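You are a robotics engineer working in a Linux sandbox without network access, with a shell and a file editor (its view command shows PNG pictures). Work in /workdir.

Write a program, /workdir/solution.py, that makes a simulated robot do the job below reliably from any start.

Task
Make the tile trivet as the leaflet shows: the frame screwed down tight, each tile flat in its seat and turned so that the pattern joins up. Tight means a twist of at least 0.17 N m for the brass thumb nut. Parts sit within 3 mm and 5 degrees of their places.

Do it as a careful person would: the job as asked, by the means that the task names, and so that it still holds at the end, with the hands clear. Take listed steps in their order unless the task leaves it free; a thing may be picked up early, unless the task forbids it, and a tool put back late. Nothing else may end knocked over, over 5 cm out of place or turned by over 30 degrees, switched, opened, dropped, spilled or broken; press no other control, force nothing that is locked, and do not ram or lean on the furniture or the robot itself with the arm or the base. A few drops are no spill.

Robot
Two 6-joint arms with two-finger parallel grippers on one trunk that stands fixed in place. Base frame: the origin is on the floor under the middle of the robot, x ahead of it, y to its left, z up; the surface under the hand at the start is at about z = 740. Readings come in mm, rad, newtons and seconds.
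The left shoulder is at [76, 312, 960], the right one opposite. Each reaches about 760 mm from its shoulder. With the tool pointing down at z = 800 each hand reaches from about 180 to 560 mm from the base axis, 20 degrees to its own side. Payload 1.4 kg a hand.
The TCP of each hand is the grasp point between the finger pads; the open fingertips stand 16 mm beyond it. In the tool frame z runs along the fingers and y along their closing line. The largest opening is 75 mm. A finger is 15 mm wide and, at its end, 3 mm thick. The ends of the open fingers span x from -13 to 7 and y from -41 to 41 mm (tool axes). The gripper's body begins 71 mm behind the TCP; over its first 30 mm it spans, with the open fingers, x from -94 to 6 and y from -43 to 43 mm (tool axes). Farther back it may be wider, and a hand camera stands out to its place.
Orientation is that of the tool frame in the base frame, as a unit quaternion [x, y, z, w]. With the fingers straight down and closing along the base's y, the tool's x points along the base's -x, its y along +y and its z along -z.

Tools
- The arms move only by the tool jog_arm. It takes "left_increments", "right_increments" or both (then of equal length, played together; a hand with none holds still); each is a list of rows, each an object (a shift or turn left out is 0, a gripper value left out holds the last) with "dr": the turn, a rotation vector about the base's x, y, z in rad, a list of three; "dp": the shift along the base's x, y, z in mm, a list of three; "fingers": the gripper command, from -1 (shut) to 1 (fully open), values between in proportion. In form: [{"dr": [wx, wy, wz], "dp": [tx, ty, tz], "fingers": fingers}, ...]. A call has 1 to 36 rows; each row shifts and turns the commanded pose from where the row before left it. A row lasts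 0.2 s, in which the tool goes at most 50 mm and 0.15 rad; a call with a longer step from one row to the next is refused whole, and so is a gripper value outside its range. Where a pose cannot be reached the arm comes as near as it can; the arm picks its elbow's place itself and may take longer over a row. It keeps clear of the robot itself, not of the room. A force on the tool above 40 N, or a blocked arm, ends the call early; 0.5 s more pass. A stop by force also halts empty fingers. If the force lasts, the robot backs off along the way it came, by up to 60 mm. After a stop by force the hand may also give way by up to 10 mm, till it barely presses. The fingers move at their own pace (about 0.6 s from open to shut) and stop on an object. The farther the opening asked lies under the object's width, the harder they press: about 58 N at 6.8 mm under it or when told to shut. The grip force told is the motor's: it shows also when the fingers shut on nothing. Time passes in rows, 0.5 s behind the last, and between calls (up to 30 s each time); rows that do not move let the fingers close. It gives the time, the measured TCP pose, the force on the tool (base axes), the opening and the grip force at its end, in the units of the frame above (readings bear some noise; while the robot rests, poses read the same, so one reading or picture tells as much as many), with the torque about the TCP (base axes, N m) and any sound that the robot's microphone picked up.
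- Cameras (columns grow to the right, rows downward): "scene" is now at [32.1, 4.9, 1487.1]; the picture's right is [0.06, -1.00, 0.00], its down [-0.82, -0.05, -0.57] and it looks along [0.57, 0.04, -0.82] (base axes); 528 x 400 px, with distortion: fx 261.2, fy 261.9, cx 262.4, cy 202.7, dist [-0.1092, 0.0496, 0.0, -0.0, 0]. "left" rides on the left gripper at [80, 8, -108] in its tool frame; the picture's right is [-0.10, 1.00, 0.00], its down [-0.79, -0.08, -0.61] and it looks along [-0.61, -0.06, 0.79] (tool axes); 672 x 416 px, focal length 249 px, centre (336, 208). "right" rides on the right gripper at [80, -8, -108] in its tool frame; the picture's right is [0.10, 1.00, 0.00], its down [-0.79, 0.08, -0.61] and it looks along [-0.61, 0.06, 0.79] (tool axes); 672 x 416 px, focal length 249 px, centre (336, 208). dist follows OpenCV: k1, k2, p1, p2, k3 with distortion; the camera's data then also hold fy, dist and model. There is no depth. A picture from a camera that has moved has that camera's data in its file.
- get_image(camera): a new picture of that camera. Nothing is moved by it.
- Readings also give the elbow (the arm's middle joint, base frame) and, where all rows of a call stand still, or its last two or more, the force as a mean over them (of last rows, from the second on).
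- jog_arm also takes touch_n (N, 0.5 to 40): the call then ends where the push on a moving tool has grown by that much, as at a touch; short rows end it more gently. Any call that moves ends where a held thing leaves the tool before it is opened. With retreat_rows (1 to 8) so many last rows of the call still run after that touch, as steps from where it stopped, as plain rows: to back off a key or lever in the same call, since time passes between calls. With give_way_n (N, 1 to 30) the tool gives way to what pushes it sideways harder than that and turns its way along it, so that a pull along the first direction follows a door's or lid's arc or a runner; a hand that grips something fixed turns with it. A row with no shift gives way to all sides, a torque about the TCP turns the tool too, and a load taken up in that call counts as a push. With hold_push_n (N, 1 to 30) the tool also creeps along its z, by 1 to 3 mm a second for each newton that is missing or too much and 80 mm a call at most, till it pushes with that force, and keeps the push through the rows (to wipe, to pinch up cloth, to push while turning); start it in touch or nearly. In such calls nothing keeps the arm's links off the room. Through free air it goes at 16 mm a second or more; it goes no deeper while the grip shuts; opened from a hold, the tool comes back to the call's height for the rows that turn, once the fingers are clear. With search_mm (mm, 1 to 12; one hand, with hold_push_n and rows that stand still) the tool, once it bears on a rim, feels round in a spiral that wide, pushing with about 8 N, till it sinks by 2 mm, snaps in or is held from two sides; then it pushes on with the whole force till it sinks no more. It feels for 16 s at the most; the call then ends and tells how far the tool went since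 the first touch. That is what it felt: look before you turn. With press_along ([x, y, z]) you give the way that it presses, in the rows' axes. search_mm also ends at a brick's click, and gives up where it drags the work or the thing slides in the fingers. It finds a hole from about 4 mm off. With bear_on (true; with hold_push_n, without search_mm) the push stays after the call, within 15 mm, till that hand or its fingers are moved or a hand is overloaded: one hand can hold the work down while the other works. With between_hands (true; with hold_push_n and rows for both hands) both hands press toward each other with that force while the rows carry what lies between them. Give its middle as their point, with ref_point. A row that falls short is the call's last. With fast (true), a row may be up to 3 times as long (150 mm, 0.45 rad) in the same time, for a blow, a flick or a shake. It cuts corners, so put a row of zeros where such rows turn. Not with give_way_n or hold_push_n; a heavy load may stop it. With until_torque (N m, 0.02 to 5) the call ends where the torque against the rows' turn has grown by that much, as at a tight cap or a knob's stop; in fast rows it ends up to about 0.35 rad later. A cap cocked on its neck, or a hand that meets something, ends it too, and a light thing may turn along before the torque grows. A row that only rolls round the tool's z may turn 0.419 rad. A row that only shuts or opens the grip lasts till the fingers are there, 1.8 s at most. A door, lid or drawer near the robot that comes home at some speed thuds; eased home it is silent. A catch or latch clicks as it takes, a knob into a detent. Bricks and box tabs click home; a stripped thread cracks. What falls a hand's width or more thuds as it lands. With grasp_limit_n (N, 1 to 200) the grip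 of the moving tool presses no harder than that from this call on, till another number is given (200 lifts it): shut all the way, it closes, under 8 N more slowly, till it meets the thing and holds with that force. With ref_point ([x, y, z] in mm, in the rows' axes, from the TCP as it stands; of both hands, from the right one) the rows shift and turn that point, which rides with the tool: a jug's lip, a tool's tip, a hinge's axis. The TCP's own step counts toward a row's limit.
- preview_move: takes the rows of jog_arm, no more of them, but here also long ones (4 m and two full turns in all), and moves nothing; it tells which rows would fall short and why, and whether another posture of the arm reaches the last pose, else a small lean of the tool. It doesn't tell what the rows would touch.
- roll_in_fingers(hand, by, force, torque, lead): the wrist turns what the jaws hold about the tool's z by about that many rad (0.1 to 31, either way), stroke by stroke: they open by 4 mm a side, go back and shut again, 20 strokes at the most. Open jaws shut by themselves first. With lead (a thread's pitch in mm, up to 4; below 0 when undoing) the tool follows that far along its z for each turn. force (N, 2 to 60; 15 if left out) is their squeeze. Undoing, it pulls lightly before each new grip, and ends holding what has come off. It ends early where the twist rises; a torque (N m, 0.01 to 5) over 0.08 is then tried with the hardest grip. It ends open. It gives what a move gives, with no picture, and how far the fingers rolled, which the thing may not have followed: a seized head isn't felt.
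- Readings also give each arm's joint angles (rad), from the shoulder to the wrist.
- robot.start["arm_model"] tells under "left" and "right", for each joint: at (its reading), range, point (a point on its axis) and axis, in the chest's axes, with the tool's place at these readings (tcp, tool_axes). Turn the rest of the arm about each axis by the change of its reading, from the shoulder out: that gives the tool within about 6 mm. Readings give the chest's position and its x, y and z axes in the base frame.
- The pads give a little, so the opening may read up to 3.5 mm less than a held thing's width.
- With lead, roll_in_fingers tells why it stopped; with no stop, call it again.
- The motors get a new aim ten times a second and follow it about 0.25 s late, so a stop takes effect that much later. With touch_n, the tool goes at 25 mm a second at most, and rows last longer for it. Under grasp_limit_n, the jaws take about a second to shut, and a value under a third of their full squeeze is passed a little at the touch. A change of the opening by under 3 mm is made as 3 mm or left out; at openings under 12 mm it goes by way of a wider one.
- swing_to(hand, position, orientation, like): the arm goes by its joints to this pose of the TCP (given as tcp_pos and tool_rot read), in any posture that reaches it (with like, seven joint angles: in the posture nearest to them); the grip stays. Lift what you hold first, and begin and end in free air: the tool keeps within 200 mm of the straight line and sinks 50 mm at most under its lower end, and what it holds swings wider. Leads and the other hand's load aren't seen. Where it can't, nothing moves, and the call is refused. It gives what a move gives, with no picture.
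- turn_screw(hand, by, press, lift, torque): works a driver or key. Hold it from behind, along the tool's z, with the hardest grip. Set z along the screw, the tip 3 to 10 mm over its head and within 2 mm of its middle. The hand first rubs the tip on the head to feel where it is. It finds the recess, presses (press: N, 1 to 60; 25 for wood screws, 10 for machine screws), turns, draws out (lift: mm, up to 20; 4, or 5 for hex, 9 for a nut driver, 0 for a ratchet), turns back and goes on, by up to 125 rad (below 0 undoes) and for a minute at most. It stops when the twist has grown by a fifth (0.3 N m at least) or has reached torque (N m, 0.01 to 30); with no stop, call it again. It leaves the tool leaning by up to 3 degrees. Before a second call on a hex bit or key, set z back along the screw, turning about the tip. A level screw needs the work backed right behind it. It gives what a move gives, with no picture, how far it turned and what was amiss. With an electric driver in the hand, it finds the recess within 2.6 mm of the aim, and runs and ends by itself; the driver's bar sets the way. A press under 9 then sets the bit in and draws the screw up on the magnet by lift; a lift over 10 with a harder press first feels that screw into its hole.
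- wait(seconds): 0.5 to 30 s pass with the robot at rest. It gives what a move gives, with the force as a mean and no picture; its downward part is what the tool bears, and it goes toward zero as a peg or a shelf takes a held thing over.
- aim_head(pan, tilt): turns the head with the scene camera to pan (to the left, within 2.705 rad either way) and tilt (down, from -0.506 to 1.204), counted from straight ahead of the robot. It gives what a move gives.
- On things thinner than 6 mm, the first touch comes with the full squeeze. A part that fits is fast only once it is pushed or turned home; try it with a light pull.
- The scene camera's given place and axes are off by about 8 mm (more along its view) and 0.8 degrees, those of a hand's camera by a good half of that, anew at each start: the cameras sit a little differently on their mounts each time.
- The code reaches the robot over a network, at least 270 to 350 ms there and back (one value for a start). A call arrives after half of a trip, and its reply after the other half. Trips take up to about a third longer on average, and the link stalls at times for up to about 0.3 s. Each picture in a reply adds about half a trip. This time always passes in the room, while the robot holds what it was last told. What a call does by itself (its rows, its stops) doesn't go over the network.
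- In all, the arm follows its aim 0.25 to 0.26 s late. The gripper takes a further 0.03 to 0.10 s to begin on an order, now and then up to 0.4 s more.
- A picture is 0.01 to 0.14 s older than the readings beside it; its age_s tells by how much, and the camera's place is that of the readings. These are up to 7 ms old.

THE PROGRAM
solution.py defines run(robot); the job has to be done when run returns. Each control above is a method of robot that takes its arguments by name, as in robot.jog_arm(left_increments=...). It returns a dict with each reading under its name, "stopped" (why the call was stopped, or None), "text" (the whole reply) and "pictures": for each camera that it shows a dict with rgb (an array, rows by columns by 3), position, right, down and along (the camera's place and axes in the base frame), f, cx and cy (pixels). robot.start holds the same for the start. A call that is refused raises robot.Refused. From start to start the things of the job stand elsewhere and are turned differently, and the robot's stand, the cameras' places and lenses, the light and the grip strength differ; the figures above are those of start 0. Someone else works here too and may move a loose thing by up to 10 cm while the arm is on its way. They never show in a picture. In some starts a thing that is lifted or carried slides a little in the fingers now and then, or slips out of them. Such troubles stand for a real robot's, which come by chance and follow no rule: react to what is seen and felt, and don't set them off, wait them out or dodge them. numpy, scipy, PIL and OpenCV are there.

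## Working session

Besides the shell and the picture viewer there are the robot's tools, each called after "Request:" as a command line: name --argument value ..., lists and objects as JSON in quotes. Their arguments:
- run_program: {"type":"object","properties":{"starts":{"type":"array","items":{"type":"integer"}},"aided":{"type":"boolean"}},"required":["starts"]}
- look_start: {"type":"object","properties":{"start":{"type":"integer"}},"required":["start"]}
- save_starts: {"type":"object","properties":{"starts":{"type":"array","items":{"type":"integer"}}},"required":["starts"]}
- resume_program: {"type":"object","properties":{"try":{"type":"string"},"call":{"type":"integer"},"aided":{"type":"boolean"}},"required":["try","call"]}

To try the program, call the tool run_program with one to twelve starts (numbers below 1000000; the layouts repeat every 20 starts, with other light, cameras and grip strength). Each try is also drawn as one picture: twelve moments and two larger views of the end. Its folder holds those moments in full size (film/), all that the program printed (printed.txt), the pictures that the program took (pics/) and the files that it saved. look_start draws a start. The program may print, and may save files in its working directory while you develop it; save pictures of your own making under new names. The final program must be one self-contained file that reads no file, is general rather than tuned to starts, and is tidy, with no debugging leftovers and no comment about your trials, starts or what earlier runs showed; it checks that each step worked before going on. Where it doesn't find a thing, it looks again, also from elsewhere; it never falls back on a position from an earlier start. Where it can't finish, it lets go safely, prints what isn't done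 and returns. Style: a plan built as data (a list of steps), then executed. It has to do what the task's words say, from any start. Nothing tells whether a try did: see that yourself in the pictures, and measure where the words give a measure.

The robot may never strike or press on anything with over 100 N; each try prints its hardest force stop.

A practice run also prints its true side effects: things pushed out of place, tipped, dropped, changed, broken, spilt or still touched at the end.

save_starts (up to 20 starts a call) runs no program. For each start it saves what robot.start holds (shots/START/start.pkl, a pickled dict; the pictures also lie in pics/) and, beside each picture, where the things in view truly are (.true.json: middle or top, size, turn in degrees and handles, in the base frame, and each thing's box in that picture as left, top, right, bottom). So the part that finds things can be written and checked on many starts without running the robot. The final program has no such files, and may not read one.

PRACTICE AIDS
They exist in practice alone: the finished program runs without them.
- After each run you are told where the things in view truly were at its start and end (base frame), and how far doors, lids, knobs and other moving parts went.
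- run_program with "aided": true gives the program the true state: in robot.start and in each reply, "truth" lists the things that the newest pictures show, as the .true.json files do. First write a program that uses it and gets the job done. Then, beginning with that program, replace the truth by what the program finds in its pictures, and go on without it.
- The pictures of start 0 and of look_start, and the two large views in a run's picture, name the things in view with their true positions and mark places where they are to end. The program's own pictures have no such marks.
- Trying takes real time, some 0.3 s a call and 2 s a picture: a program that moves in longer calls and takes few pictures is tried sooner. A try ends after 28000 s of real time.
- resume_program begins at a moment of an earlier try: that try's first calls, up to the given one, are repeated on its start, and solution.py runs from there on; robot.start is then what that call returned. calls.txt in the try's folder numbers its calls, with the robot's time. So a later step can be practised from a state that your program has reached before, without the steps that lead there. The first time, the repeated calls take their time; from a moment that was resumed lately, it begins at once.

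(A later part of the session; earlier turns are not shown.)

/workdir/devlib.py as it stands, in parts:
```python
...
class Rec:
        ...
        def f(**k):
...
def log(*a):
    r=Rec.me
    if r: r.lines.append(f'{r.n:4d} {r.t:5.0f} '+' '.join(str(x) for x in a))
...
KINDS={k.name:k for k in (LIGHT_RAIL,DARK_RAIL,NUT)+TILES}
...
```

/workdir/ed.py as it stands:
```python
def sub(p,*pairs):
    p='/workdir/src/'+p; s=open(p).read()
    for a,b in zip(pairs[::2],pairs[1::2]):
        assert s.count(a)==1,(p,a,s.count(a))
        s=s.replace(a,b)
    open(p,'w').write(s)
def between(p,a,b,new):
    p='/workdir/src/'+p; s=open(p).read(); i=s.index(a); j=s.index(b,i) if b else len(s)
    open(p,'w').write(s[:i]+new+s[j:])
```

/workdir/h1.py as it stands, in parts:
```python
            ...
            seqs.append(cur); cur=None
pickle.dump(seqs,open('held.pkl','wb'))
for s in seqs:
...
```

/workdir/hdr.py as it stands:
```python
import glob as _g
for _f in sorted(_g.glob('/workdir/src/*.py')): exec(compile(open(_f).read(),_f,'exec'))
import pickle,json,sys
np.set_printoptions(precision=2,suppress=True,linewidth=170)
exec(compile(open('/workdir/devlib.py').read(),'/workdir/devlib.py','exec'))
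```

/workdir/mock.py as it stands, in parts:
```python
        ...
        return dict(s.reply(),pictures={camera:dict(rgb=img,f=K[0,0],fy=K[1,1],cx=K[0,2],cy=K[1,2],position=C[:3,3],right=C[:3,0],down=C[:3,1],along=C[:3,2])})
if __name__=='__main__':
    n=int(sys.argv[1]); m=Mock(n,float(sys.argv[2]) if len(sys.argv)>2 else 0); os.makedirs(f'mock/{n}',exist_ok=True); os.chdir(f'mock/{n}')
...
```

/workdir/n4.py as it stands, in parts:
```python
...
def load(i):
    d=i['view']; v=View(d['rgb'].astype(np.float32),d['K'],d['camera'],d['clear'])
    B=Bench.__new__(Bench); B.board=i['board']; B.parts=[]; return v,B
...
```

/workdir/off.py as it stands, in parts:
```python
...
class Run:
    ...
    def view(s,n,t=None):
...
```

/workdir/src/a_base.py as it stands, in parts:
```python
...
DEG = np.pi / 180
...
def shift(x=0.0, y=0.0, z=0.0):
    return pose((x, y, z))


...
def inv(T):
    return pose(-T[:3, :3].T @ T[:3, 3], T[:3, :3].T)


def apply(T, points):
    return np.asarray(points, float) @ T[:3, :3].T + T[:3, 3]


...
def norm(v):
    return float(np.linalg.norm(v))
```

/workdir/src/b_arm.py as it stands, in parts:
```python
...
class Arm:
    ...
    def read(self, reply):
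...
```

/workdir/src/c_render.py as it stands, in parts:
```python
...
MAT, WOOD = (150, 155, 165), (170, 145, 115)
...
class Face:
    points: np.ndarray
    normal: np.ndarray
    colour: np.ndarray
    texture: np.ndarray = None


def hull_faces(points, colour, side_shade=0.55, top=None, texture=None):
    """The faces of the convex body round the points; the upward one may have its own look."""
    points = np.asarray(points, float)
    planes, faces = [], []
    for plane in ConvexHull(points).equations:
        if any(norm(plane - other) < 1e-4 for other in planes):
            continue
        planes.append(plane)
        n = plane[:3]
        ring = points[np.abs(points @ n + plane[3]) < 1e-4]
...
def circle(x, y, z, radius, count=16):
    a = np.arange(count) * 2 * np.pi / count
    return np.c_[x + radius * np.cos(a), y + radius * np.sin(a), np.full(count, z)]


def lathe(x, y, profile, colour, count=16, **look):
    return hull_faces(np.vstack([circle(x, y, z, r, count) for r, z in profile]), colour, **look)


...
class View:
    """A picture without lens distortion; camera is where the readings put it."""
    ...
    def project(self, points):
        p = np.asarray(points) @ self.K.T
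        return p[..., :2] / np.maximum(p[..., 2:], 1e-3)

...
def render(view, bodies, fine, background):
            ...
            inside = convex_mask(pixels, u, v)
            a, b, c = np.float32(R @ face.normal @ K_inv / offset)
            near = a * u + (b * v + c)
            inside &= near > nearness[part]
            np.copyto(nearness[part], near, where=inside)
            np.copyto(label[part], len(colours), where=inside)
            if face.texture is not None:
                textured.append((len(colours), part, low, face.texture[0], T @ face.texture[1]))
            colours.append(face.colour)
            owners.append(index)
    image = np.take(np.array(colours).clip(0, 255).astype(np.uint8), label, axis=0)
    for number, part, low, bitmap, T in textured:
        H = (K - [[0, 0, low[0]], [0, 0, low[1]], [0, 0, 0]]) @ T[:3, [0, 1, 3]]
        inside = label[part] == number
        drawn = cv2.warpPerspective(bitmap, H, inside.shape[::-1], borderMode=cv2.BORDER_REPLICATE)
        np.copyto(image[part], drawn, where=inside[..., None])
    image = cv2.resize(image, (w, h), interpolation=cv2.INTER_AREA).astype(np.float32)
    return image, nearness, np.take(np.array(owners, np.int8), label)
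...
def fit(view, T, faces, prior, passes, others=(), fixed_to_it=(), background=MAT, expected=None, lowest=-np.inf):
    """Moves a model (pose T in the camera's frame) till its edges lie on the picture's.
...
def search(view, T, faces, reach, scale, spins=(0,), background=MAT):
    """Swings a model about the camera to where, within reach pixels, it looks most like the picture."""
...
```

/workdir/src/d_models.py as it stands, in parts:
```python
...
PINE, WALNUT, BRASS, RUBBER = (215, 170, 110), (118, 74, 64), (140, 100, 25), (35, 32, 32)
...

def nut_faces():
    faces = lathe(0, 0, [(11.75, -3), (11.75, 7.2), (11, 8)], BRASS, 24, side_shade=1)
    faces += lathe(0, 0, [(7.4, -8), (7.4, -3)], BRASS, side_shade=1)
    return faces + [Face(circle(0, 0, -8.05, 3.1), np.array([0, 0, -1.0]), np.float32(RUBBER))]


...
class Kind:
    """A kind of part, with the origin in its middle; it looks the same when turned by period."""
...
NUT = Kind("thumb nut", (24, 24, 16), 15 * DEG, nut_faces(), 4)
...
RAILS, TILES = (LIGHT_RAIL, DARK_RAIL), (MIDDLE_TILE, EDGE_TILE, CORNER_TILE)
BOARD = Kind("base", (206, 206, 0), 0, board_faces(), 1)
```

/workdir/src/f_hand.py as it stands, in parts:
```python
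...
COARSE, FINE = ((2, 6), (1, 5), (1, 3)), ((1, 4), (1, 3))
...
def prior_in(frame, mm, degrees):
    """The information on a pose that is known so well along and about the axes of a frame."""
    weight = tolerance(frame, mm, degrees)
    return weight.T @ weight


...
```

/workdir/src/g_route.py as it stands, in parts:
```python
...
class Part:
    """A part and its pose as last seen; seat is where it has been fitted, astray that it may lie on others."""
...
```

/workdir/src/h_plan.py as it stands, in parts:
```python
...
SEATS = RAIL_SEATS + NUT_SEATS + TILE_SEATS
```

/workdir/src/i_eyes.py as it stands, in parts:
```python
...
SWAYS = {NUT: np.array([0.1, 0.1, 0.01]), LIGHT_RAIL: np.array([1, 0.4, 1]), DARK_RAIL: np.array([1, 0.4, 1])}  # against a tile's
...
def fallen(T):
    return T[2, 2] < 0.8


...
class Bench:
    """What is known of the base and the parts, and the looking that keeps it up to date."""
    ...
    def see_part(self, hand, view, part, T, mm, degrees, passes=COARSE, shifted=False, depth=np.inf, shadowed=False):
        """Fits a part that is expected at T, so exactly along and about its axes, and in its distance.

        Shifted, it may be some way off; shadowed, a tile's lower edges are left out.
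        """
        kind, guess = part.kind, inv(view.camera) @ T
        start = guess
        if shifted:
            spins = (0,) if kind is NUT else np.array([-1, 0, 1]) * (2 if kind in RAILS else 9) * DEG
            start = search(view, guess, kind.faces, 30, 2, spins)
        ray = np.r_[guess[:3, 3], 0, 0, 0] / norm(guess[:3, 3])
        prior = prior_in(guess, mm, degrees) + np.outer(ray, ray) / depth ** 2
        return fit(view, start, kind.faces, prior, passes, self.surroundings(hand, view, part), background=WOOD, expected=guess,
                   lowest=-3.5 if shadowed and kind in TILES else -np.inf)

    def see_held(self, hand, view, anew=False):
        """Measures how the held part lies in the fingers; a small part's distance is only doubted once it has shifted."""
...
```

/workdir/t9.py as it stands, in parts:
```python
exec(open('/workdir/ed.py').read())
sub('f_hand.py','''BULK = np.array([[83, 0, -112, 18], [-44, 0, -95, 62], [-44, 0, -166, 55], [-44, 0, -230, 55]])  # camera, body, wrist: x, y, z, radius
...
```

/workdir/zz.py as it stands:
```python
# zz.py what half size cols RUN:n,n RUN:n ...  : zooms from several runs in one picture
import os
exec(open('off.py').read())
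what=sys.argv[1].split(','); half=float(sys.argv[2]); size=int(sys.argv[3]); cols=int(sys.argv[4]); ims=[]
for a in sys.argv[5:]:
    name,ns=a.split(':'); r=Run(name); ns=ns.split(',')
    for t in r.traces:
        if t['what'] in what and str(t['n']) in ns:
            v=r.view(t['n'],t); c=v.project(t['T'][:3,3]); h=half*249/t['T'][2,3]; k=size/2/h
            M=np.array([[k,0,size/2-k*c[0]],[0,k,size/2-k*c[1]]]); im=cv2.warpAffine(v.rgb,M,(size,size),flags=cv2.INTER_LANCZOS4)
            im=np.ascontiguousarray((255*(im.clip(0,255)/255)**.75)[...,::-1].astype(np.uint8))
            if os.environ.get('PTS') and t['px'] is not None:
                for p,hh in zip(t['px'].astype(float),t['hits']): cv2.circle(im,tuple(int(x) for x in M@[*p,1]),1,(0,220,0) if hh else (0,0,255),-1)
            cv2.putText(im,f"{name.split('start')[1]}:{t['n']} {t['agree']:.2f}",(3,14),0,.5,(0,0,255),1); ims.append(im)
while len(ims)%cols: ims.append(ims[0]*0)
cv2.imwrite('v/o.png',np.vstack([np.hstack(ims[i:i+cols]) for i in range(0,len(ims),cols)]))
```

View /workdir/v/o.png

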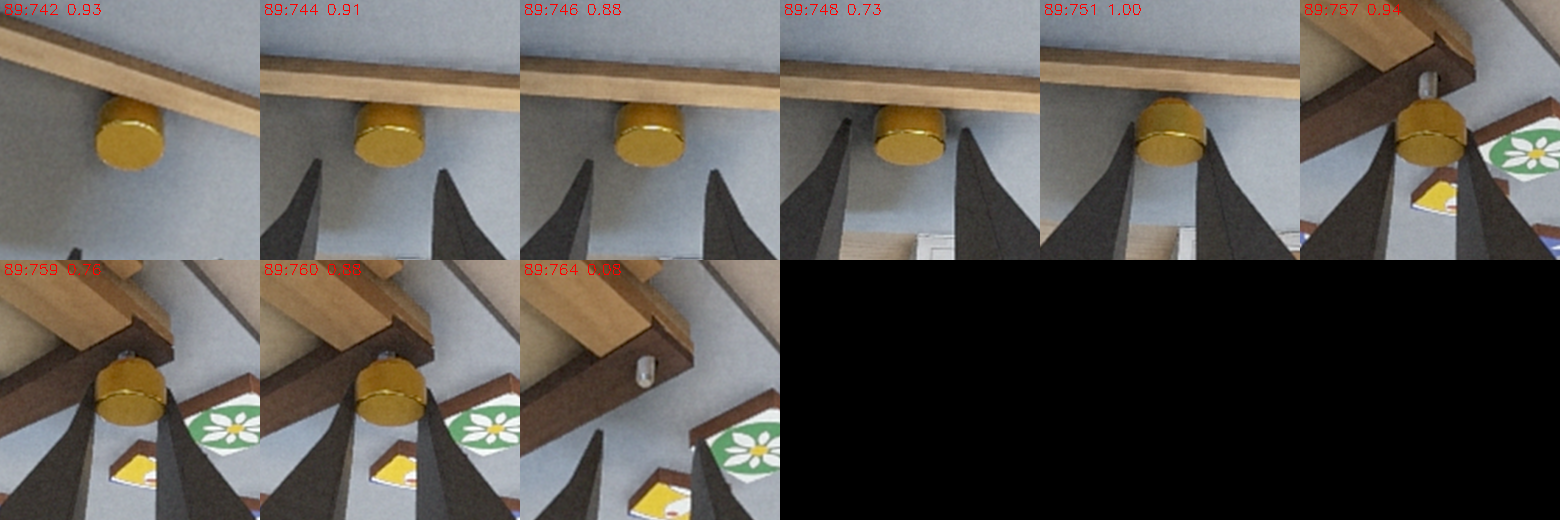

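```bash
cd /workdir && cat > h2.py <<'EOF'
exec(open('off.py').read())
seqs=sorted(pickle.load(open('held.pkl','rb')),key=lambda s:s['elev'])
def vw(d): return View(d['rgb'].astype(np.float32),d['K'],d['camera'],d['clear'])
def crop(d,text,T=None,f=None,size=150,half=18):
    v=vw(d); c=v.project(d['T'][:3,3]); h=half*249/d['T'][2,3]; k=size/2/h
    M=np.array([[-k,0,size/2+k*c[0]],[0,-k,size/2+k*c[1]]]); im=np.ascontiguousarray(cv2.warpAffine(v.rgb,M,(size,size),flags=cv2.INTER_LANCZOS4).clip(0,255)[...,::-1].astype(np.uint8))
    if f is not None and f.points is not None:
        for p,hh in zip(v.project(apply(f.T,f.points)),f.hits): cv2.circle(im,tuple(int(x) for x in M@[*p,1]),1,(0,220,0) if hh else (0,0,255),-1)
    cv2.putText(im,text,(3,12),0,.4,(0,0,255),1); return im
def sheet(ims,cols=10,out='v/o.png'):
    while len(ims)%cols: ims.append(ims[0]*0)
    cv2.imwrite(out,np.vstack([np.hstack(ims[i:i+cols]) for i in range(0,len(ims),cols)]))
if __name__=='__main__' and len(sys.argv)>1:
    sheet([crop(s['views'][min(1,len(s['views'])-1)],f"{s['run'][-2:]}:{s['a']} e{s['elev']:.0f}") for s in seqs[:60]])
EOF
python3 h2.py x
```

```text
(no output)
```

View /workdir/v/o.png

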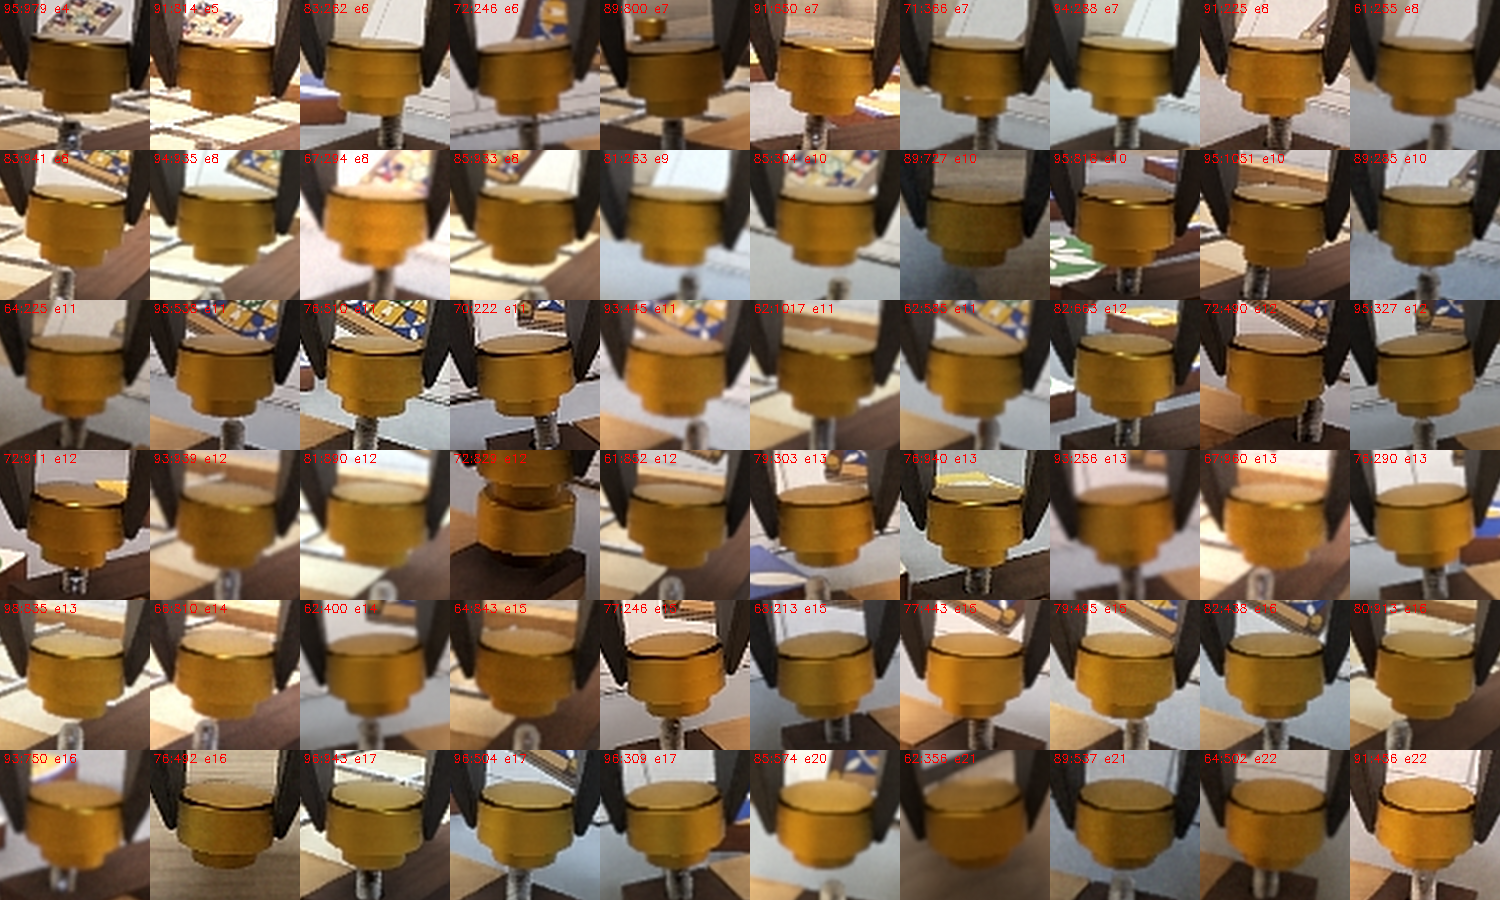

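```bash
cd /workdir && cat > h3.py <<'EOF'
exec(open('h2.py').read().split("if __name__")[0])
import re
# true depth error of each view's believed pose, from the last 'at' on the stud
for s in seqs:
    d='runs/'+s['run']; L=[l for l in open(d+'/log.txt') if len(l.split())>2 and s['a']<=int(l.split()[0])<=s['b']]
    ats=[(int(l.split()[0]),np.array(re.findall(r'-?\d+\.\d',l.split('at [')[1])[:3],float)) for l in L if '   at [' in l]
    s['true']=None
    if not s['ok'] or not ats: continue
    n,at=ats[-1]; v=next(v for v in s['views'] if v['n']==n)
    ray=v['camera'][:3,:3]@v['T'][:3,3]; dist=norm(ray); ray/=dist
    e=(at[:2]@ray[:2])/(ray[:2]@ray[:2]); s['true']=dist-e; s['zend']=at[2]-e*ray[2]
    s['e0']=norm(s['views'][0]['T'][:3,3])-s['true']
pickle.dump(seqs,open('held.pkl','wb'))
G=[s for s in seqs if s['true']]
for lo,hi in ((0,9),(9,14),(14,20),(20,28),(28,50)):
    e=np.array([s['e0'] for s in G if lo<=s['elev']<hi]); z=np.array([s['zend'] for s in G if lo<=s['elev']<hi])
    print(lo,hi,len(e),'e0 %.1f +- %.1f'%(e.mean(),e.std()),np.sort(e).round(1),'z %.1f +- %.1f'%(z.mean(),z.std()))
EOF
python3 h3.py; awk '$1>=790 && $1<=850' runs/033_start72/log.txt | grep -v -E "miss|found (edge|corner|middle)" | cut -c1-150
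```

```text
0 9 13 e0 1.2 +- 1.9 [-1.7 -0.9 -0.8 -0.2  0.1  0.5  0.5  1.9  2.5  3.1  3.2  3.9  3.9] z 5.7 +- 0.3
9 14 27 e0 -0.4 +- 1.8 [-7.7 -2.1 -1.7 -1.6 -1.5 -1.3 -1.1 -0.9 -0.8 -0.8 -0.7 -0.4 -0.2 -0.2 -0.1 -0.   0.   0.1  0.3  0.5  0.6  0.9  0.9  1.2  1.5  1.8  1.9] z 5.3 +- 1.2
14 20 12 e0 -0.4 +- 1.2 [-2.2 -1.8 -1.4 -1.1 -1.1 -0.9 -0.4 -0.2  0.   0.2  1.4  2.3] z 5.6 +- 0.2
20 28 23 e0 0.4 +- 0.8 [-1.1 -0.8 -0.5 -0.4 -0.4 -0.2 -0.1  0.   0.2  0.2  0.3  0.3  0.4  0.5  0.5  0.6  0.6  0.8  0.9  1.2  1.6  1.8  1.9] z 5.4 +- 0.4
28 50 21 e0 -0.6 +- 1.2 [-2.9 -2.3 -2.1 -2.1 -1.3 -1.2 -0.9 -0.9 -0.8 -0.8 -0.7 -0.3 -0.2 -0.1 -0.1  0.3  0.3  0.3  0.3  0.5  2.7] z 5.3 +- 0.9
 791  1522   turned -72 height -0.5
 794  1528   seated [0.0 1.7 -0.8 | -0.2 0.1 0.0] height -0.8 0.73 
 794  1528   tip off [-0.6 -0.1 -1.6 | 0.1 0.1 0.2]
 796  1532   felt 0.12 0.03 [5.3, 1.7, 0.1] 22.5
 797  1534 STOPPED stopped in row 6 (right hand): the torque grew by the amount asked; the commanded pose is now the measured one
 802  1543   seated [-0.1 1.3 -0.9 | -0.0 0.0 -0.0] height -0.9 0.95 
 804  1546   weak seated 0.6 72
 804  1546   seated [-3.3 1.4 -1.7 | -0.0 0.2 -0.0] height -1.7 0.6 
 804  1546   tip off [-0.5 -0.8 -1.5 | -0.1 0.2 0.0]
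 806  1550   felt 0.33 0.24 [6.1, 1.0, -0.7] 22.5
 807  1551   turned -17 height -0.5
 810  1555   weak seated 0.23 65
 810  1555   seated [-1.1 0.2 -1.6 | 0.0 0.1 -0.0] height -1.6 0.23 
 810  1555 TROUBLE tighten the far right nut : a thumb nut is not on its stud 
 818  1572   board moved [0.9 0.8 0.0 | -0.0 0.0 -0.0] 0.94
 818  1572   found thumb nut 0.7 [ 391.1 -332.8  748. ] 0 
 818  1572   found thumb nut 0.6 [ 520.1 -385.2  748. ] 0 
 820  1586 SEARCH (np.float64(618.8178962728725), np.float64(-19.51116352934173), 757.0)
 820  1586   odd 1.12 1.2 82
 820  1586   found thumb nut 0.52 [630.9 -14.9 766.7] 68 astray
 820  1586 TAKE thumb nut right lean44 side0 az0 tip[-0.1  0.  -2.5] final cost4.6
 822  1600   odd 1.09 1.09 1
 822  1600   with right lean44 side0 az0 tip[-0.1  0.  -2.5] final cost4.6 [396.9 -342.9 750.1 | -0.0 0.0 -0.0] 
 824  1604   tip off [2.5 0.6 1.0 | 0.0 0.1 0.0]
 826  1608   tip off [-1.9 -0.4 -0.6 | 0.1 0.6 -0.2]
 827  1610   closed 22.5 58.1
 829  1612   held anew 0.98 None [-0.1 -0.4 -0.0 | 0.0 0.0 -0.0]
 829  1612   hold off [-1.9 -0.4 0.9 | -0.1 -0.6 -0.2] 22.5
 829  1612 INSERT far right nut drop 0 slant 0.0
 831  1620   held free 0.74 0.47 [10.6 -0.7 12.6 | 0.3 1.5 -0.3]
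 831  1620   at [-1.5 -0.5 -0.2 | -0.2 2.0 0.5] hold [12.9 -1.1 27.8] 1.0
 832  1620   at [-1.5 -0.5 -0.2 | -0.2 2.0 0.5] hold [12.9 -1.0 27.8] 1.0
 836  1627   weak seated 0.43 82
 836  1627   seated [0.2 -0.3 6.3 | -0.1 -0.0 0.0] height 6.3 0.43 
 836  1627 TIGHTEN far right nut right 36 -36 lean 48
 838  1631   weak seated 0.45 88
 838  1631   seated [-0.1 0.9 2.0 | -0.0 -0.0 -0.0] height 2.0 0.45 
 840  1634   weak seated 0.37 67
 840  1634   seated [-0.6 0.2 0.7 | -0.1 -0.1 -0.0] height 0.7 0.37 
 841  1636   tip off [-0.9 -1.2 -1.5 | 1.4 0.5 0.4]
 843  1640   felt 0.45 0.35 [5.7, 1.0, -0.7] 22.8
 844  1641   turned -16 height 3.7
 847  1645   weak seated 0.28 83
 847  1645   seated [0.7 -0.2 0.8 | -0.1 -0.0 0.0] height 0.8 0.28 
 848  1647   tip off [1.1 -1.4 -0.6 | 0.7 0.0 0.2]
 850  1651   felt 0.38 0.23 [4.7, 1.9, 0.1] 22.8
```

```bash
cd /workdir && PTS=1 python3 zz.py seated 30 260 6 033_start72:794,802,804,810,838,847; cp v/o.png v/o1.png; python3 zz.py board 130 390 4 033_start72:802,804,810,847;  cp v/o.png v/o2.png; PTS=1 python3 zz.py board 130 390 4 033_start72:802,804,810,847; python3 -c "
import cv2,numpy as np
cv2.imwrite('v/o.png',np.vstack([cv2.imread('v/o1.png'),cv2.imread('v/o2.png'),cv2.imread('v/o.png')]))"; python3 - <<'EOF'
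import glob,re,numpy as np
A=[]
for d in sorted(glob.glob('/workdir/runs/03[34]_*')):
    on=None
    for l in open(d+'/log.txt'):
        w=l.split()
        if len(w)<3: continue
        if w[2]=='TIGHTEN': on=w[3]
        if w[2] in('CHECKPOINT','TROUBLE'): on=None
        if on and w[2]=='seated':
            a=float(w[-1]); x=[float(v) for v in re.findall(r'-?\d+\.\d',l.split('[')[1])[:3]]
            A.append((on=='far',a,*x))
            if a<.4: print(d[-7:],l.strip()[:100])
A=np.array(A)
for far in (1,0):
    B=A[A[:,0]==far]; print(far,len(B),np.percentile(B[:,1],[1,5,25,50]),B[:,2:4].std(0))
EOF
```

```text
start72 810  1555   seated [-1.1 0.2 -1.6 | 0.0 0.1 -0.0] height -1.6 0.23
start72 840  1634   seated [-0.6 0.2 0.7 | -0.1 -0.1 -0.0] height 0.7 0.37
start72 847  1645   seated [0.7 -0.2 0.8 | -0.1 -0.0 0.0] height 0.8 0.28
start72 862  1669   seated [-0.8 0.2 2.5 | -0.0 -0.1 -0.0] height 2.5 0.29
1 1305 [0.55 0.64 0.77 0.84] [0.62492981 0.75442797]
0 909 [0.66 0.74 0.85 0.9 ] [0.62896881 0.71796308]
```

View /workdir/v/o.png

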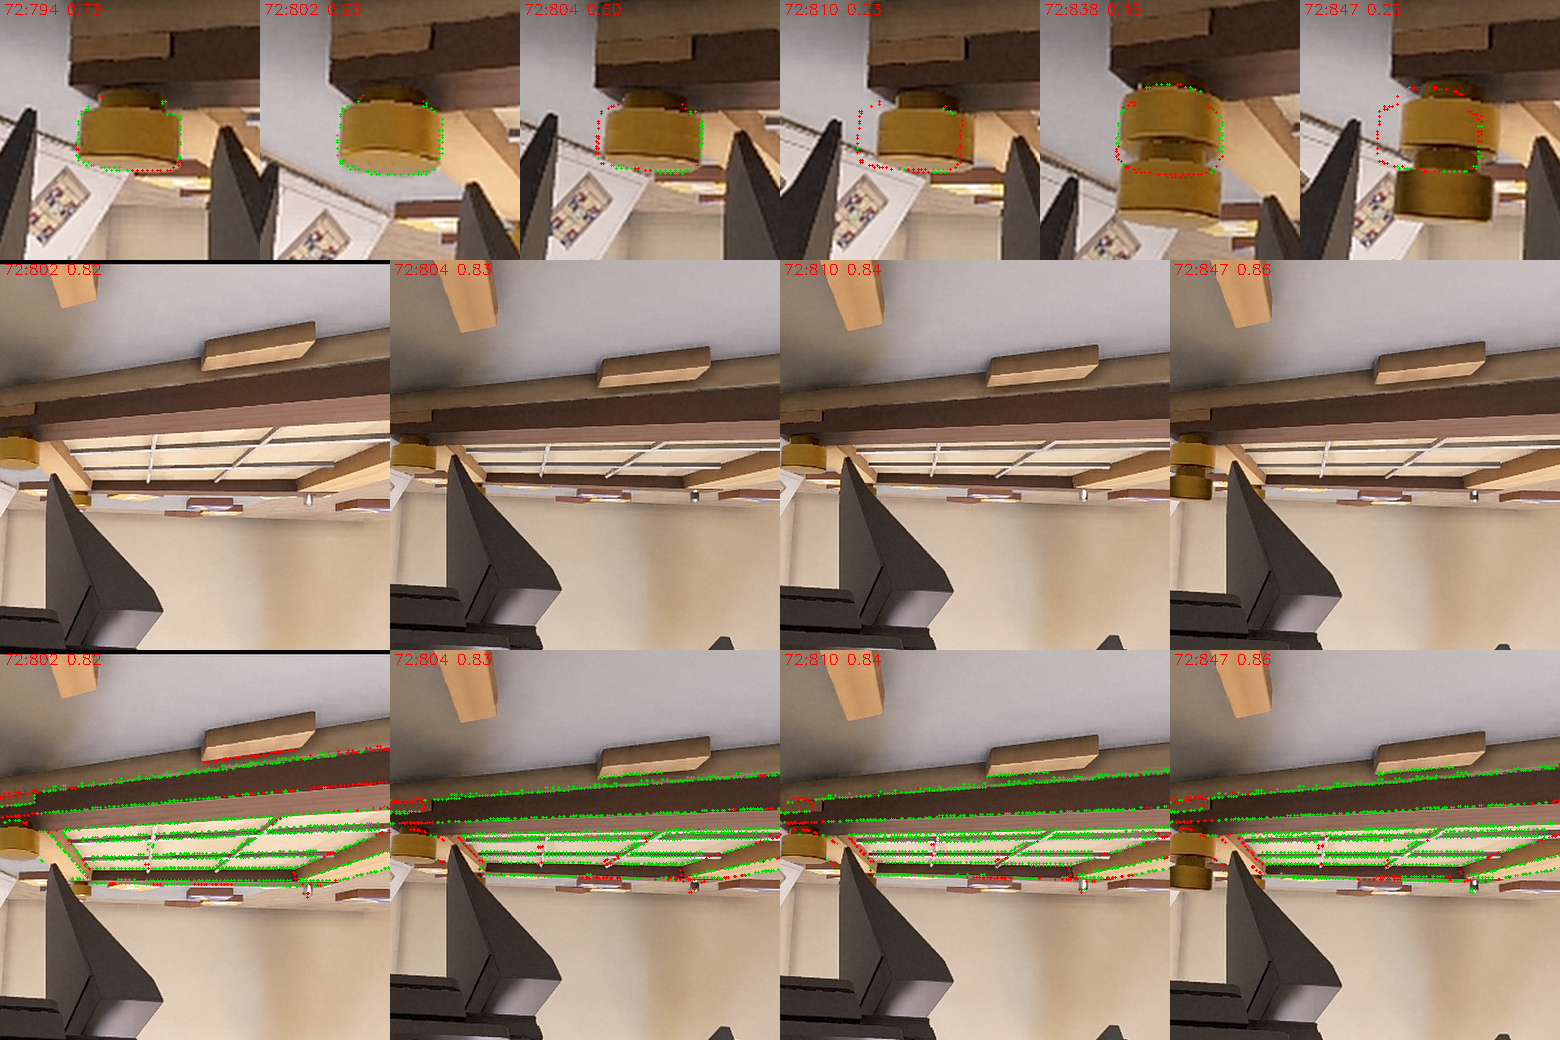

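```bash
cd /workdir && cat > /tmp/e.py <<'EOF'
exec(open('/workdir/ed.py').read())
sub('c_render.py','''    texture: np.ndarray = None


def hull_faces''','''    texture: np.ndarray = None
    shiny: bool = False

    def colour_from(self, eye):
        """Polished metal takes on the colour of the room when it is seen at a glancing angle."""
        if not self.shiny:
            return self.colour
        ray = eye - self.points.mean(0)
        return self.colour + np.clip(1.6 - 5.2 * (ray @ self.normal) / norm(ray), 0, 1) * (WOOD - self.colour)


def hull_faces''','''            colours.append(face.colour)
''','''            colours.append(face.colour_from(eye))
''')
EOF
python3 /tmp/e.py; cat > h4.py <<'EOF'
exec(open('h2.py').read().split("if __name__")[0])
import copy
def variant(shiny,dark):
    F=copy.deepcopy(nut_faces())
    for f in F:
        f.shiny=shiny and f.normal[2]>.999
        if dark and .3<f.normal[2]<.9: f.colour=f.colour*dark
    return F
V={'A':variant(0,0),'B':variant(1,0),'C':variant(1,.5)}
def f1(v,T,faces,mm,deg,passes,depth):
    ray=np.r_[T[:3,3],0,0,0]/norm(T[:3,3])
    return fit(v,T,faces,prior_in(T,mm,deg)+np.outer(ray,ray)/depth**2,passes,background=WOOD)
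res={k:[] for k in V}; ims=[]
for s in seqs:
    if not s['true'] or s['elev']>20 or abs(s['e0'])>5: continue
    T=s['views'][0]['T'].copy(); T[:3,3]*=s['true']/norm(T[:3,3])
    for k,F in V.items():
        out=[]
        for d in s['views'][:6]:
            v=vw(d); a=f1(v,T,F,(1,1,1),.7*SWAYS[NUT],FINE,.02); b=f1(v,T,F,(4,.3,4),6*SWAYS[NUT],COARSE,5)
            out.append((a.agree,*(a.T[:3,3]-T[:3,3])@T[:3,:3],b.agree,norm(b.T[:3,3])-s['true']))
            if d is s['views'][1] and s['elev']<8.5: ims.append(crop(d,f"{k} {a.agree:.2f}",f=a))
        o=np.array(out); res[k].append((s['elev'],o[:,0].mean(),o[:,0].min(),o[:,2].std(),o[:,3].std(),o[:,3].mean(),o[:,5].mean(),o[:,5].std()))
for lo,hi in ((0,9),(9,14),(14,21)):
    for k in V:
        R=np.array([r for r in res[k] if lo<=r[0]<hi]); print(lo,hi,k,len(R),'agree %.2f min %.2f  sy %.2f sz %.2f dz %.2f | depth %.1f +- %.1f within %.1f'%(R[:,1].mean(),R[:,2].min(),R[:,3].mean(),R[:,4].mean(),R[:,5].mean(),R[:,6].mean(),R[:,6].std(),R[:,7].mean()))
sheet(ims,9)
EOF
export OMP_NUM_THREADS=1; time python3 h4.py
```

```text
0 9 A 13 agree 0.86 min 0.56  sy 0.06 sz 0.09 dz 0.08 | depth 1.9 +- 5.5 within 1.7
0 9 B 13 agree 0.94 min 0.66  sy 0.06 sz 0.04 dz 0.02 | depth -0.0 +- 3.0 within 1.6
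0 9 C 13 agree 0.92 min 0.66  sy 0.07 sz 0.04 dz -0.12 | depth 2.1 +- 1.6 within 0.6
9 14 A 26 agree 0.86 min 0.49  sy 0.10 sz 0.08 dz -0.06 | depth -1.2 +- 2.0 within 2.3
9 14 B 26 agree 0.82 min 0.55  sy 0.09 sz 0.07 dz -0.05 | depth -0.9 +- 1.0 within 1.1
9 14 C 26 agree 0.84 min 0.49  sy 0.09 sz 0.06 dz -0.12 | depth 0.1 +- 1.2 within 1.0
14 21 A 12 agree 0.93 min 0.68  sy 0.05 sz 0.06 dz -0.09 | depth -1.0 +- 1.2 within 0.9
14 21 B 12 agree 0.86 min 0.65  sy 0.05 sz 0.05 dz -0.07 | depth -0.9 +- 0.9 within 0.7
14 21 C 12 agree 0.90 min 0.75  sy 0.05 sz 0.04 dz -0.09 | depth -0.3 +- 0.7 within 0.6
real	0m20.223s
user	0m20.147s
sys	0m0.072s
```

View /workdir/v/o.png

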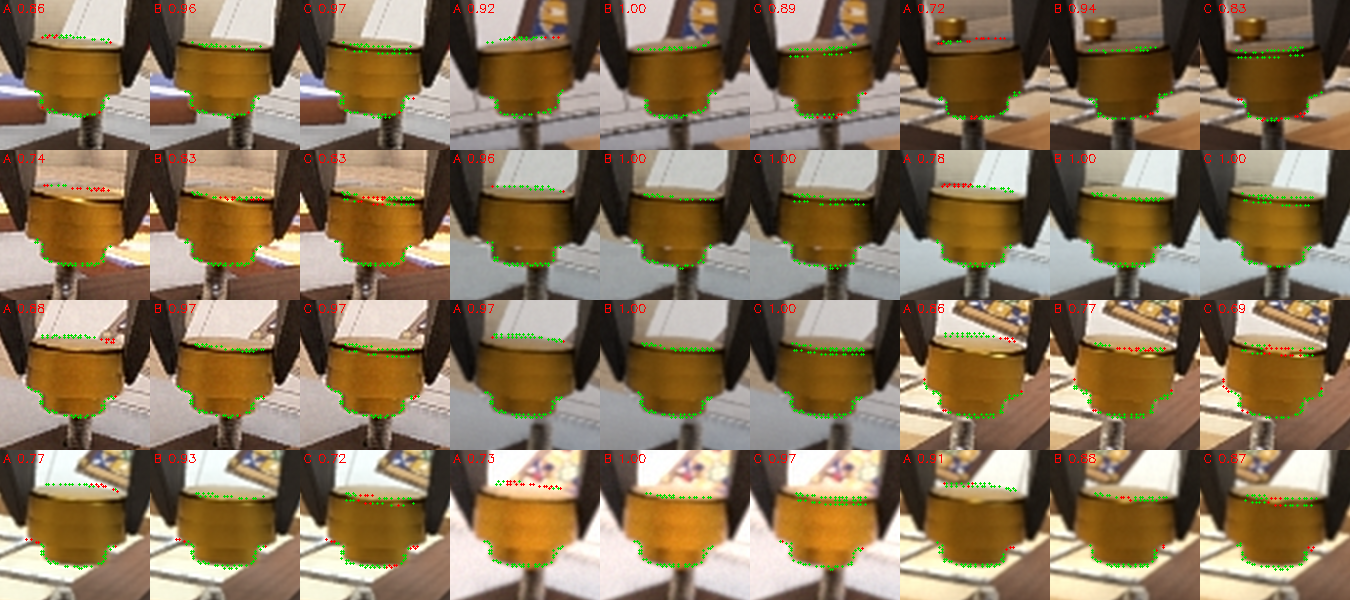

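```bash
cd /workdir && cp src_bak9/c_render.py src/c_render.py && cat > h5.py <<'EOF'
exec(open('h2.py').read().split("if __name__")[0])
import copy
def variant(pale,dark,top=8,ch=7.2):
    F=lathe(0, 0, [(11.75, -3), (11.75, ch), (11, top)], BRASS, 24, side_shade=1)+nut_faces()[50:]
    for f in F:
        if f.normal[2]>.999 and f.points[0,2]>5: f.colour=f.colour+pale*(np.float32(WOOD)-f.colour)
        if dark and .3<f.normal[2]<.9: f.colour=f.colour*dark
    return F
V={'A':variant(0,0),'p1':variant(1,0),'p1d.5':variant(1,.5),'p1d.7':variant(1,.7),'p.7d.5':variant(.7,.5),'p1d.5t7.8':variant(1,.5,7.8,7),'p1d.7t7.8':variant(1,.7,7.8,7),'p.7d.5t7.8':variant(.7,.5,7.8,7)}
def f1(v,T,faces,mm,deg,passes,depth):
    ray=np.r_[T[:3,3],0,0,0]/norm(T[:3,3])
    return fit(v,T,faces,prior_in(T,mm,deg)+np.outer(ray,ray)/depth**2,passes,background=WOOD)
res={k:[] for k in V}
for s in seqs:
    if not s['true'] or s['elev']>26 or abs(s['e0'])>5: continue
    T=s['views'][0]['T'].copy(); T[:3,3]*=s['true']/norm(T[:3,3])
    for k,F in V.items():
        out=[]
        for d in s['views'][:6]:
            v=vw(d); a=f1(v,T,F,(1,1,1),.7*SWAYS[NUT],FINE,.02); b=f1(v,T,F,(4,.3,4),6*SWAYS[NUT],COARSE,5)
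            out.append((a.agree,*(a.T[:3,3]-T[:3,3])@T[:3,:3],b.agree,norm(b.T[:3,3])-s['true']))
        o=np.array(out); res[k].append((s['elev'],o[:,0].mean(),o[:,0].min(),o[:,2].std(),o[:,3].std(),o[:,3].mean(),o[:,5].mean(),o[:,5].std(),o[0,5],s['e0']))
for lo,hi in ((0,9),(9,13),(13,19),(19,27)):
    for k in V:
        R=np.array([r for r in res[k] if lo<=r[0]<hi]); print(lo,hi,'%-11s'%k,len(R),'agree %.2f min %.2f  sy %.2f sz %.2f dz %.2f | depth %.1f +- %.1f within %.1f first %.1f +- %.1f (used %.1f +- %.1f)'%(R[:,1].mean(),R[:,2].min(),R[:,3].mean(),R[:,4].mean(),R[:,5].mean(),R[:,6].mean(),R[:,6].std(),R[:,7].mean(),R[:,8].mean(),R[:,8].std(),R[:,9].mean(),R[:,9].std()))
EOF
export OMP_NUM_THREADS=1; time python3 h5.py
```

```text
0 9 A           13 agree 0.86 min 0.56  sy 0.06 sz 0.09 dz 0.08 | depth 1.9 +- 5.5 within 1.7 first 2.3 +- 6.5 (used 1.2 +- 1.9)
0 9 p1          13 agree 0.95 min 0.67  sy 0.06 sz 0.04 dz 0.02 | depth -0.3 +- 3.0 within 1.9 first -1.8 +- 4.6 (used 1.2 +- 1.9)
0 9 p1d.5       13 agree 0.93 min 0.70  sy 0.07 sz 0.04 dz -0.11 | depth 2.1 +- 1.6 within 0.6 first 1.2 +- 1.4 (used 1.2 +- 1.9)
0 9 p1d.7       13 agree 0.94 min 0.75  sy 0.06 sz 0.04 dz -0.06 | depth 1.8 +- 1.6 within 0.6 first 0.8 +- 1.4 (used 1.2 +- 1.9)
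0 9 p.7d.5      13 agree 0.87 min 0.60  sy 0.07 sz 0.05 dz -0.17 | depth 2.8 +- 1.3 within 0.7 first 2.1 +- 1.6 (used 1.2 +- 1.9)
0 9 p1d.5t7.8   13 agree 0.94 min 0.68  sy 0.06 sz 0.04 dz 0.01 | depth 0.7 +- 1.6 within 0.6 first -0.2 +- 1.4 (used 1.2 +- 1.9)
0 9 p1d.7t7.8   13 agree 0.95 min 0.70  sy 0.06 sz 0.04 dz 0.04 | depth 0.4 +- 1.7 within 0.6 first -0.5 +- 1.4 (used 1.2 +- 1.9)
0 9 p.7d.5t7.8  13 agree 0.89 min 0.65  sy 0.06 sz 0.04 dz -0.03 | depth 1.4 +- 1.4 within 0.8 first 0.6 +- 1.7 (used 1.2 +- 1.9)
9 13 A           21 agree 0.85 min 0.49  sy 0.10 sz 0.07 dz -0.07 | depth -1.2 +- 2.1 within 2.1 first -1.9 +- 2.9 (used -0.2 +- 1.0)
9 13 p1          21 agree 0.84 min 0.47  sy 0.09 sz 0.06 dz -0.07 | depth -1.4 +- 1.5 within 1.3 first -1.5 +- 1.9 (used -0.2 +- 1.0)
9 13 p1d.5       21 agree 0.91 min 0.58  sy 0.08 sz 0.06 dz -0.13 | depth 0.1 +- 1.2 within 0.8 first -0.4 +- 1.7 (used -0.2 +- 1.0)
9 13 p1d.7       21 agree 0.93 min 0.55  sy 0.08 sz 0.06 dz -0.12 | depth -0.1 +- 1.0 within 0.8 first -0.7 +- 1.8 (used -0.2 +- 1.0)
9 13 p.7d.5      21 agree 0.85 min 0.52  sy 0.08 sz 0.06 dz -0.13 | depth -0.1 +- 1.2 within 1.1 first -1.1 +- 1.8 (used -0.2 +- 1.0)
9 13 p1d.5t7.8   21 agree 0.91 min 0.66  sy 0.08 sz 0.06 dz -0.03 | depth -1.2 +- 1.1 within 0.7 first -1.7 +- 1.5 (used -0.2 +- 1.0)
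9 13 p1d.7t7.8   21 agree 0.92 min 0.59  sy 0.09 sz 0.06 dz -0.02 | depth -1.4 +- 1.0 within 0.7 first -1.8 +- 1.7 (used -0.2 +- 1.0)
9 13 p.7d.5t7.8  21 agree 0.85 min 0.50  sy 0.09 sz 0.06 dz -0.01 | depth -1.6 +- 1.2 within 1.0 first -2.5 +- 1.8 (used -0.2 +- 1.0)
13 19 A           16 agree 0.92 min 0.62  sy 0.08 sz 0.07 dz -0.08 | depth -1.1 +- 1.2 within 1.6 first -2.9 +- 2.7 (used -0.3 +- 1.3)
13 19 p1          16 agree 0.83 min 0.56  sy 0.07 sz 0.05 dz -0.04 | depth -1.5 +- 1.6 within 1.5 first -2.3 +- 3.6 (used -0.3 +- 1.3)
13 19 p1d.5       16 agree 0.93 min 0.59  sy 0.07 sz 0.05 dz -0.06 | depth -0.7 +- 1.6 within 1.4 first -2.0 +- 5.3 (used -0.3 +- 1.3)
13 19 p1d.7       16 agree 0.94 min 0.63  sy 0.07 sz 0.05 dz -0.06 | depth -0.6 +- 1.4 within 0.9 first -0.8 +- 0.7 (used -0.3 +- 1.3)
13 19 p.7d.5      16 agree 0.90 min 0.54  sy 0.07 sz 0.06 dz -0.07 | depth -0.2 +- 0.9 within 0.7 first -1.0 +- 1.2 (used -0.3 +- 1.3)
13 19 p1d.5t7.8   16 agree 0.92 min 0.55  sy 0.07 sz 0.05 dz 0.04 | depth -1.6 +- 0.8 within 0.6 first -1.9 +- 0.9 (used -0.3 +- 1.3)
13 19 p1d.7t7.8   16 agree 0.93 min 0.54  sy 0.07 sz 0.06 dz 0.03 | depth -1.9 +- 1.4 within 0.9 first -2.1 +- 0.7 (used -0.3 +- 1.3)
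13 19 p.7d.5t7.8  16 agree 0.90 min 0.48  sy 0.07 sz 0.05 dz 0.05 | depth -1.5 +- 0.8 within 0.7 first -2.3 +- 1.3 (used -0.3 +- 1.3)
19 27 A           24 agree 0.92 min 0.62  sy 0.08 sz 0.06 dz -0.02 | depth -1.1 +- 1.8 within 1.7 first -0.2 +- 0.7 (used 0.3 +- 0.8)
19 27 p1          24 agree 0.63 min 0.46  sy 0.09 sz 0.06 dz 0.04 | depth -1.8 +- 1.1 within 0.9 first -2.2 +- 1.4 (used 0.3 +- 0.8)
19 27 p1d.5       24 agree 0.88 min 0.51  sy 0.10 sz 0.06 dz 0.15 | depth -2.0 +- 1.5 within 0.9 first -2.4 +- 1.5 (used 0.3 +- 0.8)
19 27 p1d.7       24 agree 0.87 min 0.37  sy 0.09 sz 0.05 dz 0.13 | depth -1.9 +- 1.3 within 0.8 first -2.2 +- 1.6 (used 0.3 +- 0.8)
19 27 p.7d.5      24 agree 0.88 min 0.58  sy 0.09 sz 0.05 dz 0.10 | depth -1.1 +- 1.0 within 1.0 first -0.9 +- 0.7 (used 0.3 +- 0.8)
19 27 p1d.5t7.8   24 agree 0.84 min 0.45  sy 0.11 sz 0.07 dz 0.24 | depth -3.3 +- 1.5 within 0.8 first -3.7 +- 1.5 (used 0.3 +- 0.8)
19 27 p1d.7t7.8   24 agree 0.84 min 0.46  sy 0.12 sz 0.07 dz 0.21 | depth -3.2 +- 1.6 within 0.9 first -3.1 +- 3.1 (used 0.3 +- 0.8)
19 27 p.7d.5t7.8  24 agree 0.85 min 0.57  sy 0.10 sz 0.05 dz 0.22 | depth -2.3 +- 1.1 within 1.1 first -2.0 +- 0.7 (used 0.3 +- 0.8)
real	1m18.992s
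user	1m18.837s
sys	0m0.080s
```

```bash
cd /workdir && cat > /tmp/e.py <<'EOF'
exec(open('/workdir/ed.py').read())
sub('d_models.py','''def nut_faces():
    faces = lathe(0, 0, [(11.75, -3), (11.75, 7.2), (11, 8)], BRASS, 24, side_shade=1)
''','''def nut_faces(edge_on=False):
    """Seen nearly edge on, a nut's polished top is as pale as the room, with a dark rim."""
    faces = lathe(0, 0, [(11.75, -3), (11.75, 7.2), (11, 8)], BRASS, 24, side_shade=1, top=WOOD if edge_on else None)
    for face in faces:
        face.colour *= 0.7 if edge_on and 0.3 < face.normal[2] < 0.9 else 1
''','''BOARD = Kind("base"''','''EDGE_ON_NUT_FACES = nut_faces(edge_on=True)
BOARD = Kind("base"''')
sub('i_eyes.py','''        start = guess
        if shifted:
            spins = (0,) if kind is NUT else np.array([-1, 0, 1]) * (2 if kind in RAILS else 9) * DEG
            start = search(view, guess, kind.faces, 30, 2, spins)
''','''        edge_on = kind is NUT and not fallen(T) and -apply(guess, (0, 0, 8)) @ guess[:3, 2] < 0.24 * norm(guess[:3, 3])
        faces, start = EDGE_ON_NUT_FACES if edge_on else kind.faces, guess
        if shifted:
            spins = (0,) if kind is NUT else np.array([-1, 0, 1]) * (2 if kind in RAILS else 9) * DEG
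            start = search(view, guess, kind.faces, 30, 2, spins)
''','''        return fit(view, start, kind.faces, prior, passes, self.surroundings''','''        return fit(view, start, faces, prior, passes, self.surroundings''')
EOF
python3 /tmp/e.py; cat > h6.py <<'EOF'
# replay see_held on the recorded sequences, and the seated fits of tighten, with both models
exec(open('off.py').read())
seqs=pickle.load(open('held.pkl','rb')); NEW=EDGE_ON_NUT_FACES
def bench(r,n):
    B=Bench.__new__(Bench); k=max(int(f.split('state')[-1][:-4]) for f in glob.glob(r.d+'/state*.pkl') if int(f.split('state')[-1][:-4])<=n)
    st=pickle.load(open(r.d+f'/state{k}.pkl','rb')); seats={s.name:s for s in SEATS}
    B.board=st['board']; B.parts=[Part(KINDS[a],T,seats.get(s),*f) for a,T,s,*f in st['parts']]; return B
class H: pass
if sys.argv[1]=='held':
  runs={}
  for s in sorted(seqs,key=lambda s:s['elev']):
    if s['elev']>15 or len(s['views'])<3: continue
    r=runs.setdefault(s['run'],Run(s['run'])); B=bench(r,s['a']); out=[]
    for model in (NUT.faces,NEW):
        EDGE_ON_NUT_FACES=model; h=H(); h.board=None; h.held=Part(NUT,None); h.mount=s['views'][0]['mount']; h.hold=h.mount@s['views'][0]['T']; P=[]
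        for d in s['views'][1:]:
            v=r.view(d['n']); h.tool=v.camera@inv(h.mount); at=r.at(d['n']); h.board=v.camera@at['board']['T'] if 'board' in at else None
            try: B.see_held(h,v)
            except Trouble: P.append(np.full(3,np.nan)); continue
            P.append((inv(h.mount)@h.hold)[:3,3])
        P=np.array(P); out.append('drift %5.1f y %.1f'%(norm(P[-1])-norm(s['views'][0]['T'][:3,3]),np.ptp(P[:,0])))
    if out[0]!=out[1] and (abs(float(out[0].split()[1]))>.3 or abs(float(out[1].split()[1]))>.3 or float(out[1].split()[3])>.8): print(s['run'],s['a'],'e%.0f'%s['elev'],'e0 %.1f'%s.get('e0',np.nan),out)
else:
  R=[]
  for d in sorted(glob.glob('runs/034_*'))+['runs/033_start72']:
    r=Run(d[5:]); on=None; ns=[]
    for l in open(d+'/log.txt'):
        w=l.split()
        if len(w)<3: continue
        if w[2]=='TIGHTEN': on=' '.join(w[3:6]); mine=[]
        if w[2] in('CHECKPOINT','TROUBLE'):
            if on and 'far' in on: ns+=[(n,on,i) for i,n in enumerate(mine[-3:])]+[(n,on,-1) for n in mine[1:4]]
            on=None
        if on and w[2]=='seated': mine.append(int(w[0]))
    for n,on,i in ns:
        B=bench(r,n); seat=next(s for s in SEATS if s.name==on); part=next((p for p in B.parts if p.seat is seat),Part(NUT,None)); at=r.at(n); v=r.view(n); h=H(); h.board=v.camera@at['board']['T']
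        place=h.board@seat.T; row=[i]
        for model in (NUT.faces,NEW):
            EDGE_ON_NUT_FACES=model; f=B.see_part(h,v,part,place@shift(z=5 if i<0 else 0),(.5,.5,2.5),(.3,.3,.01),shadowed=True); row+=[f.agree,(inv(place)@v.camera@f.T)[2,3]]
        R.append(row)
  R=np.array(R)
  for m in (R[:,0]<0,R[:,0]>=0): print(m.sum(),R[m].mean(0)[1:],R[m].std(0)[1:],R[m].min(0)[1:],R[m].max(0)[1:])
EOF
export OMP_NUM_THREADS=1 OPENBLAS_NUM_THREADS=1; (timeout 560 python3 h6.py held > o1.txt 2>&1 & timeout 560 python3 h6.py seated > o2.txt 2>&1; wait); cat o1.txt o2.txt
```

```text
034_start95 979 e4 e0 nan ['drift   9.7 y 1.5', 'drift   0.0 y 0.6']
034_start91 814 e5 e0 nan ['drift  12.0 y 1.6', 'drift   0.0 y 0.6']
034_start89 800 e7 e0 3.9 ['drift  -2.7 y 0.4', 'drift  -0.0 y 0.4']
034_start83 941 e8 e0 2.5 ['drift  -1.8 y 0.7', 'drift   0.0 y 0.6']
034_start94 935 e8 e0 3.9 ['drift  -5.8 y 1.2', 'drift   0.0 y 0.4']
034_start85 933 e8 e0 3.2 ['drift  -6.8 y 1.3', 'drift  -2.1 y 0.9']
033_start72 829 e12 e0 -7.7 ['drift   4.3 y 0.4', 'drift   0.0 y 0.0']
033_start67 960 e13 e0 1.2 ['drift   0.0 y 0.6', 'drift  -1.1 y 0.4']
81 [0.8 5.1 0.9 5. ] [0.1 1.1 0.1 0.6] [ 0.4 -0.7  0.3  2.5] [1.  6.  1.  5.8]
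81 [ 0.8 -1.1  0.8 -0.6] [0.1 1.1 0.2 1.1] [ 0.3 -4.5  0.3 -2.1] [1.  1.8 1.  3.6]
```

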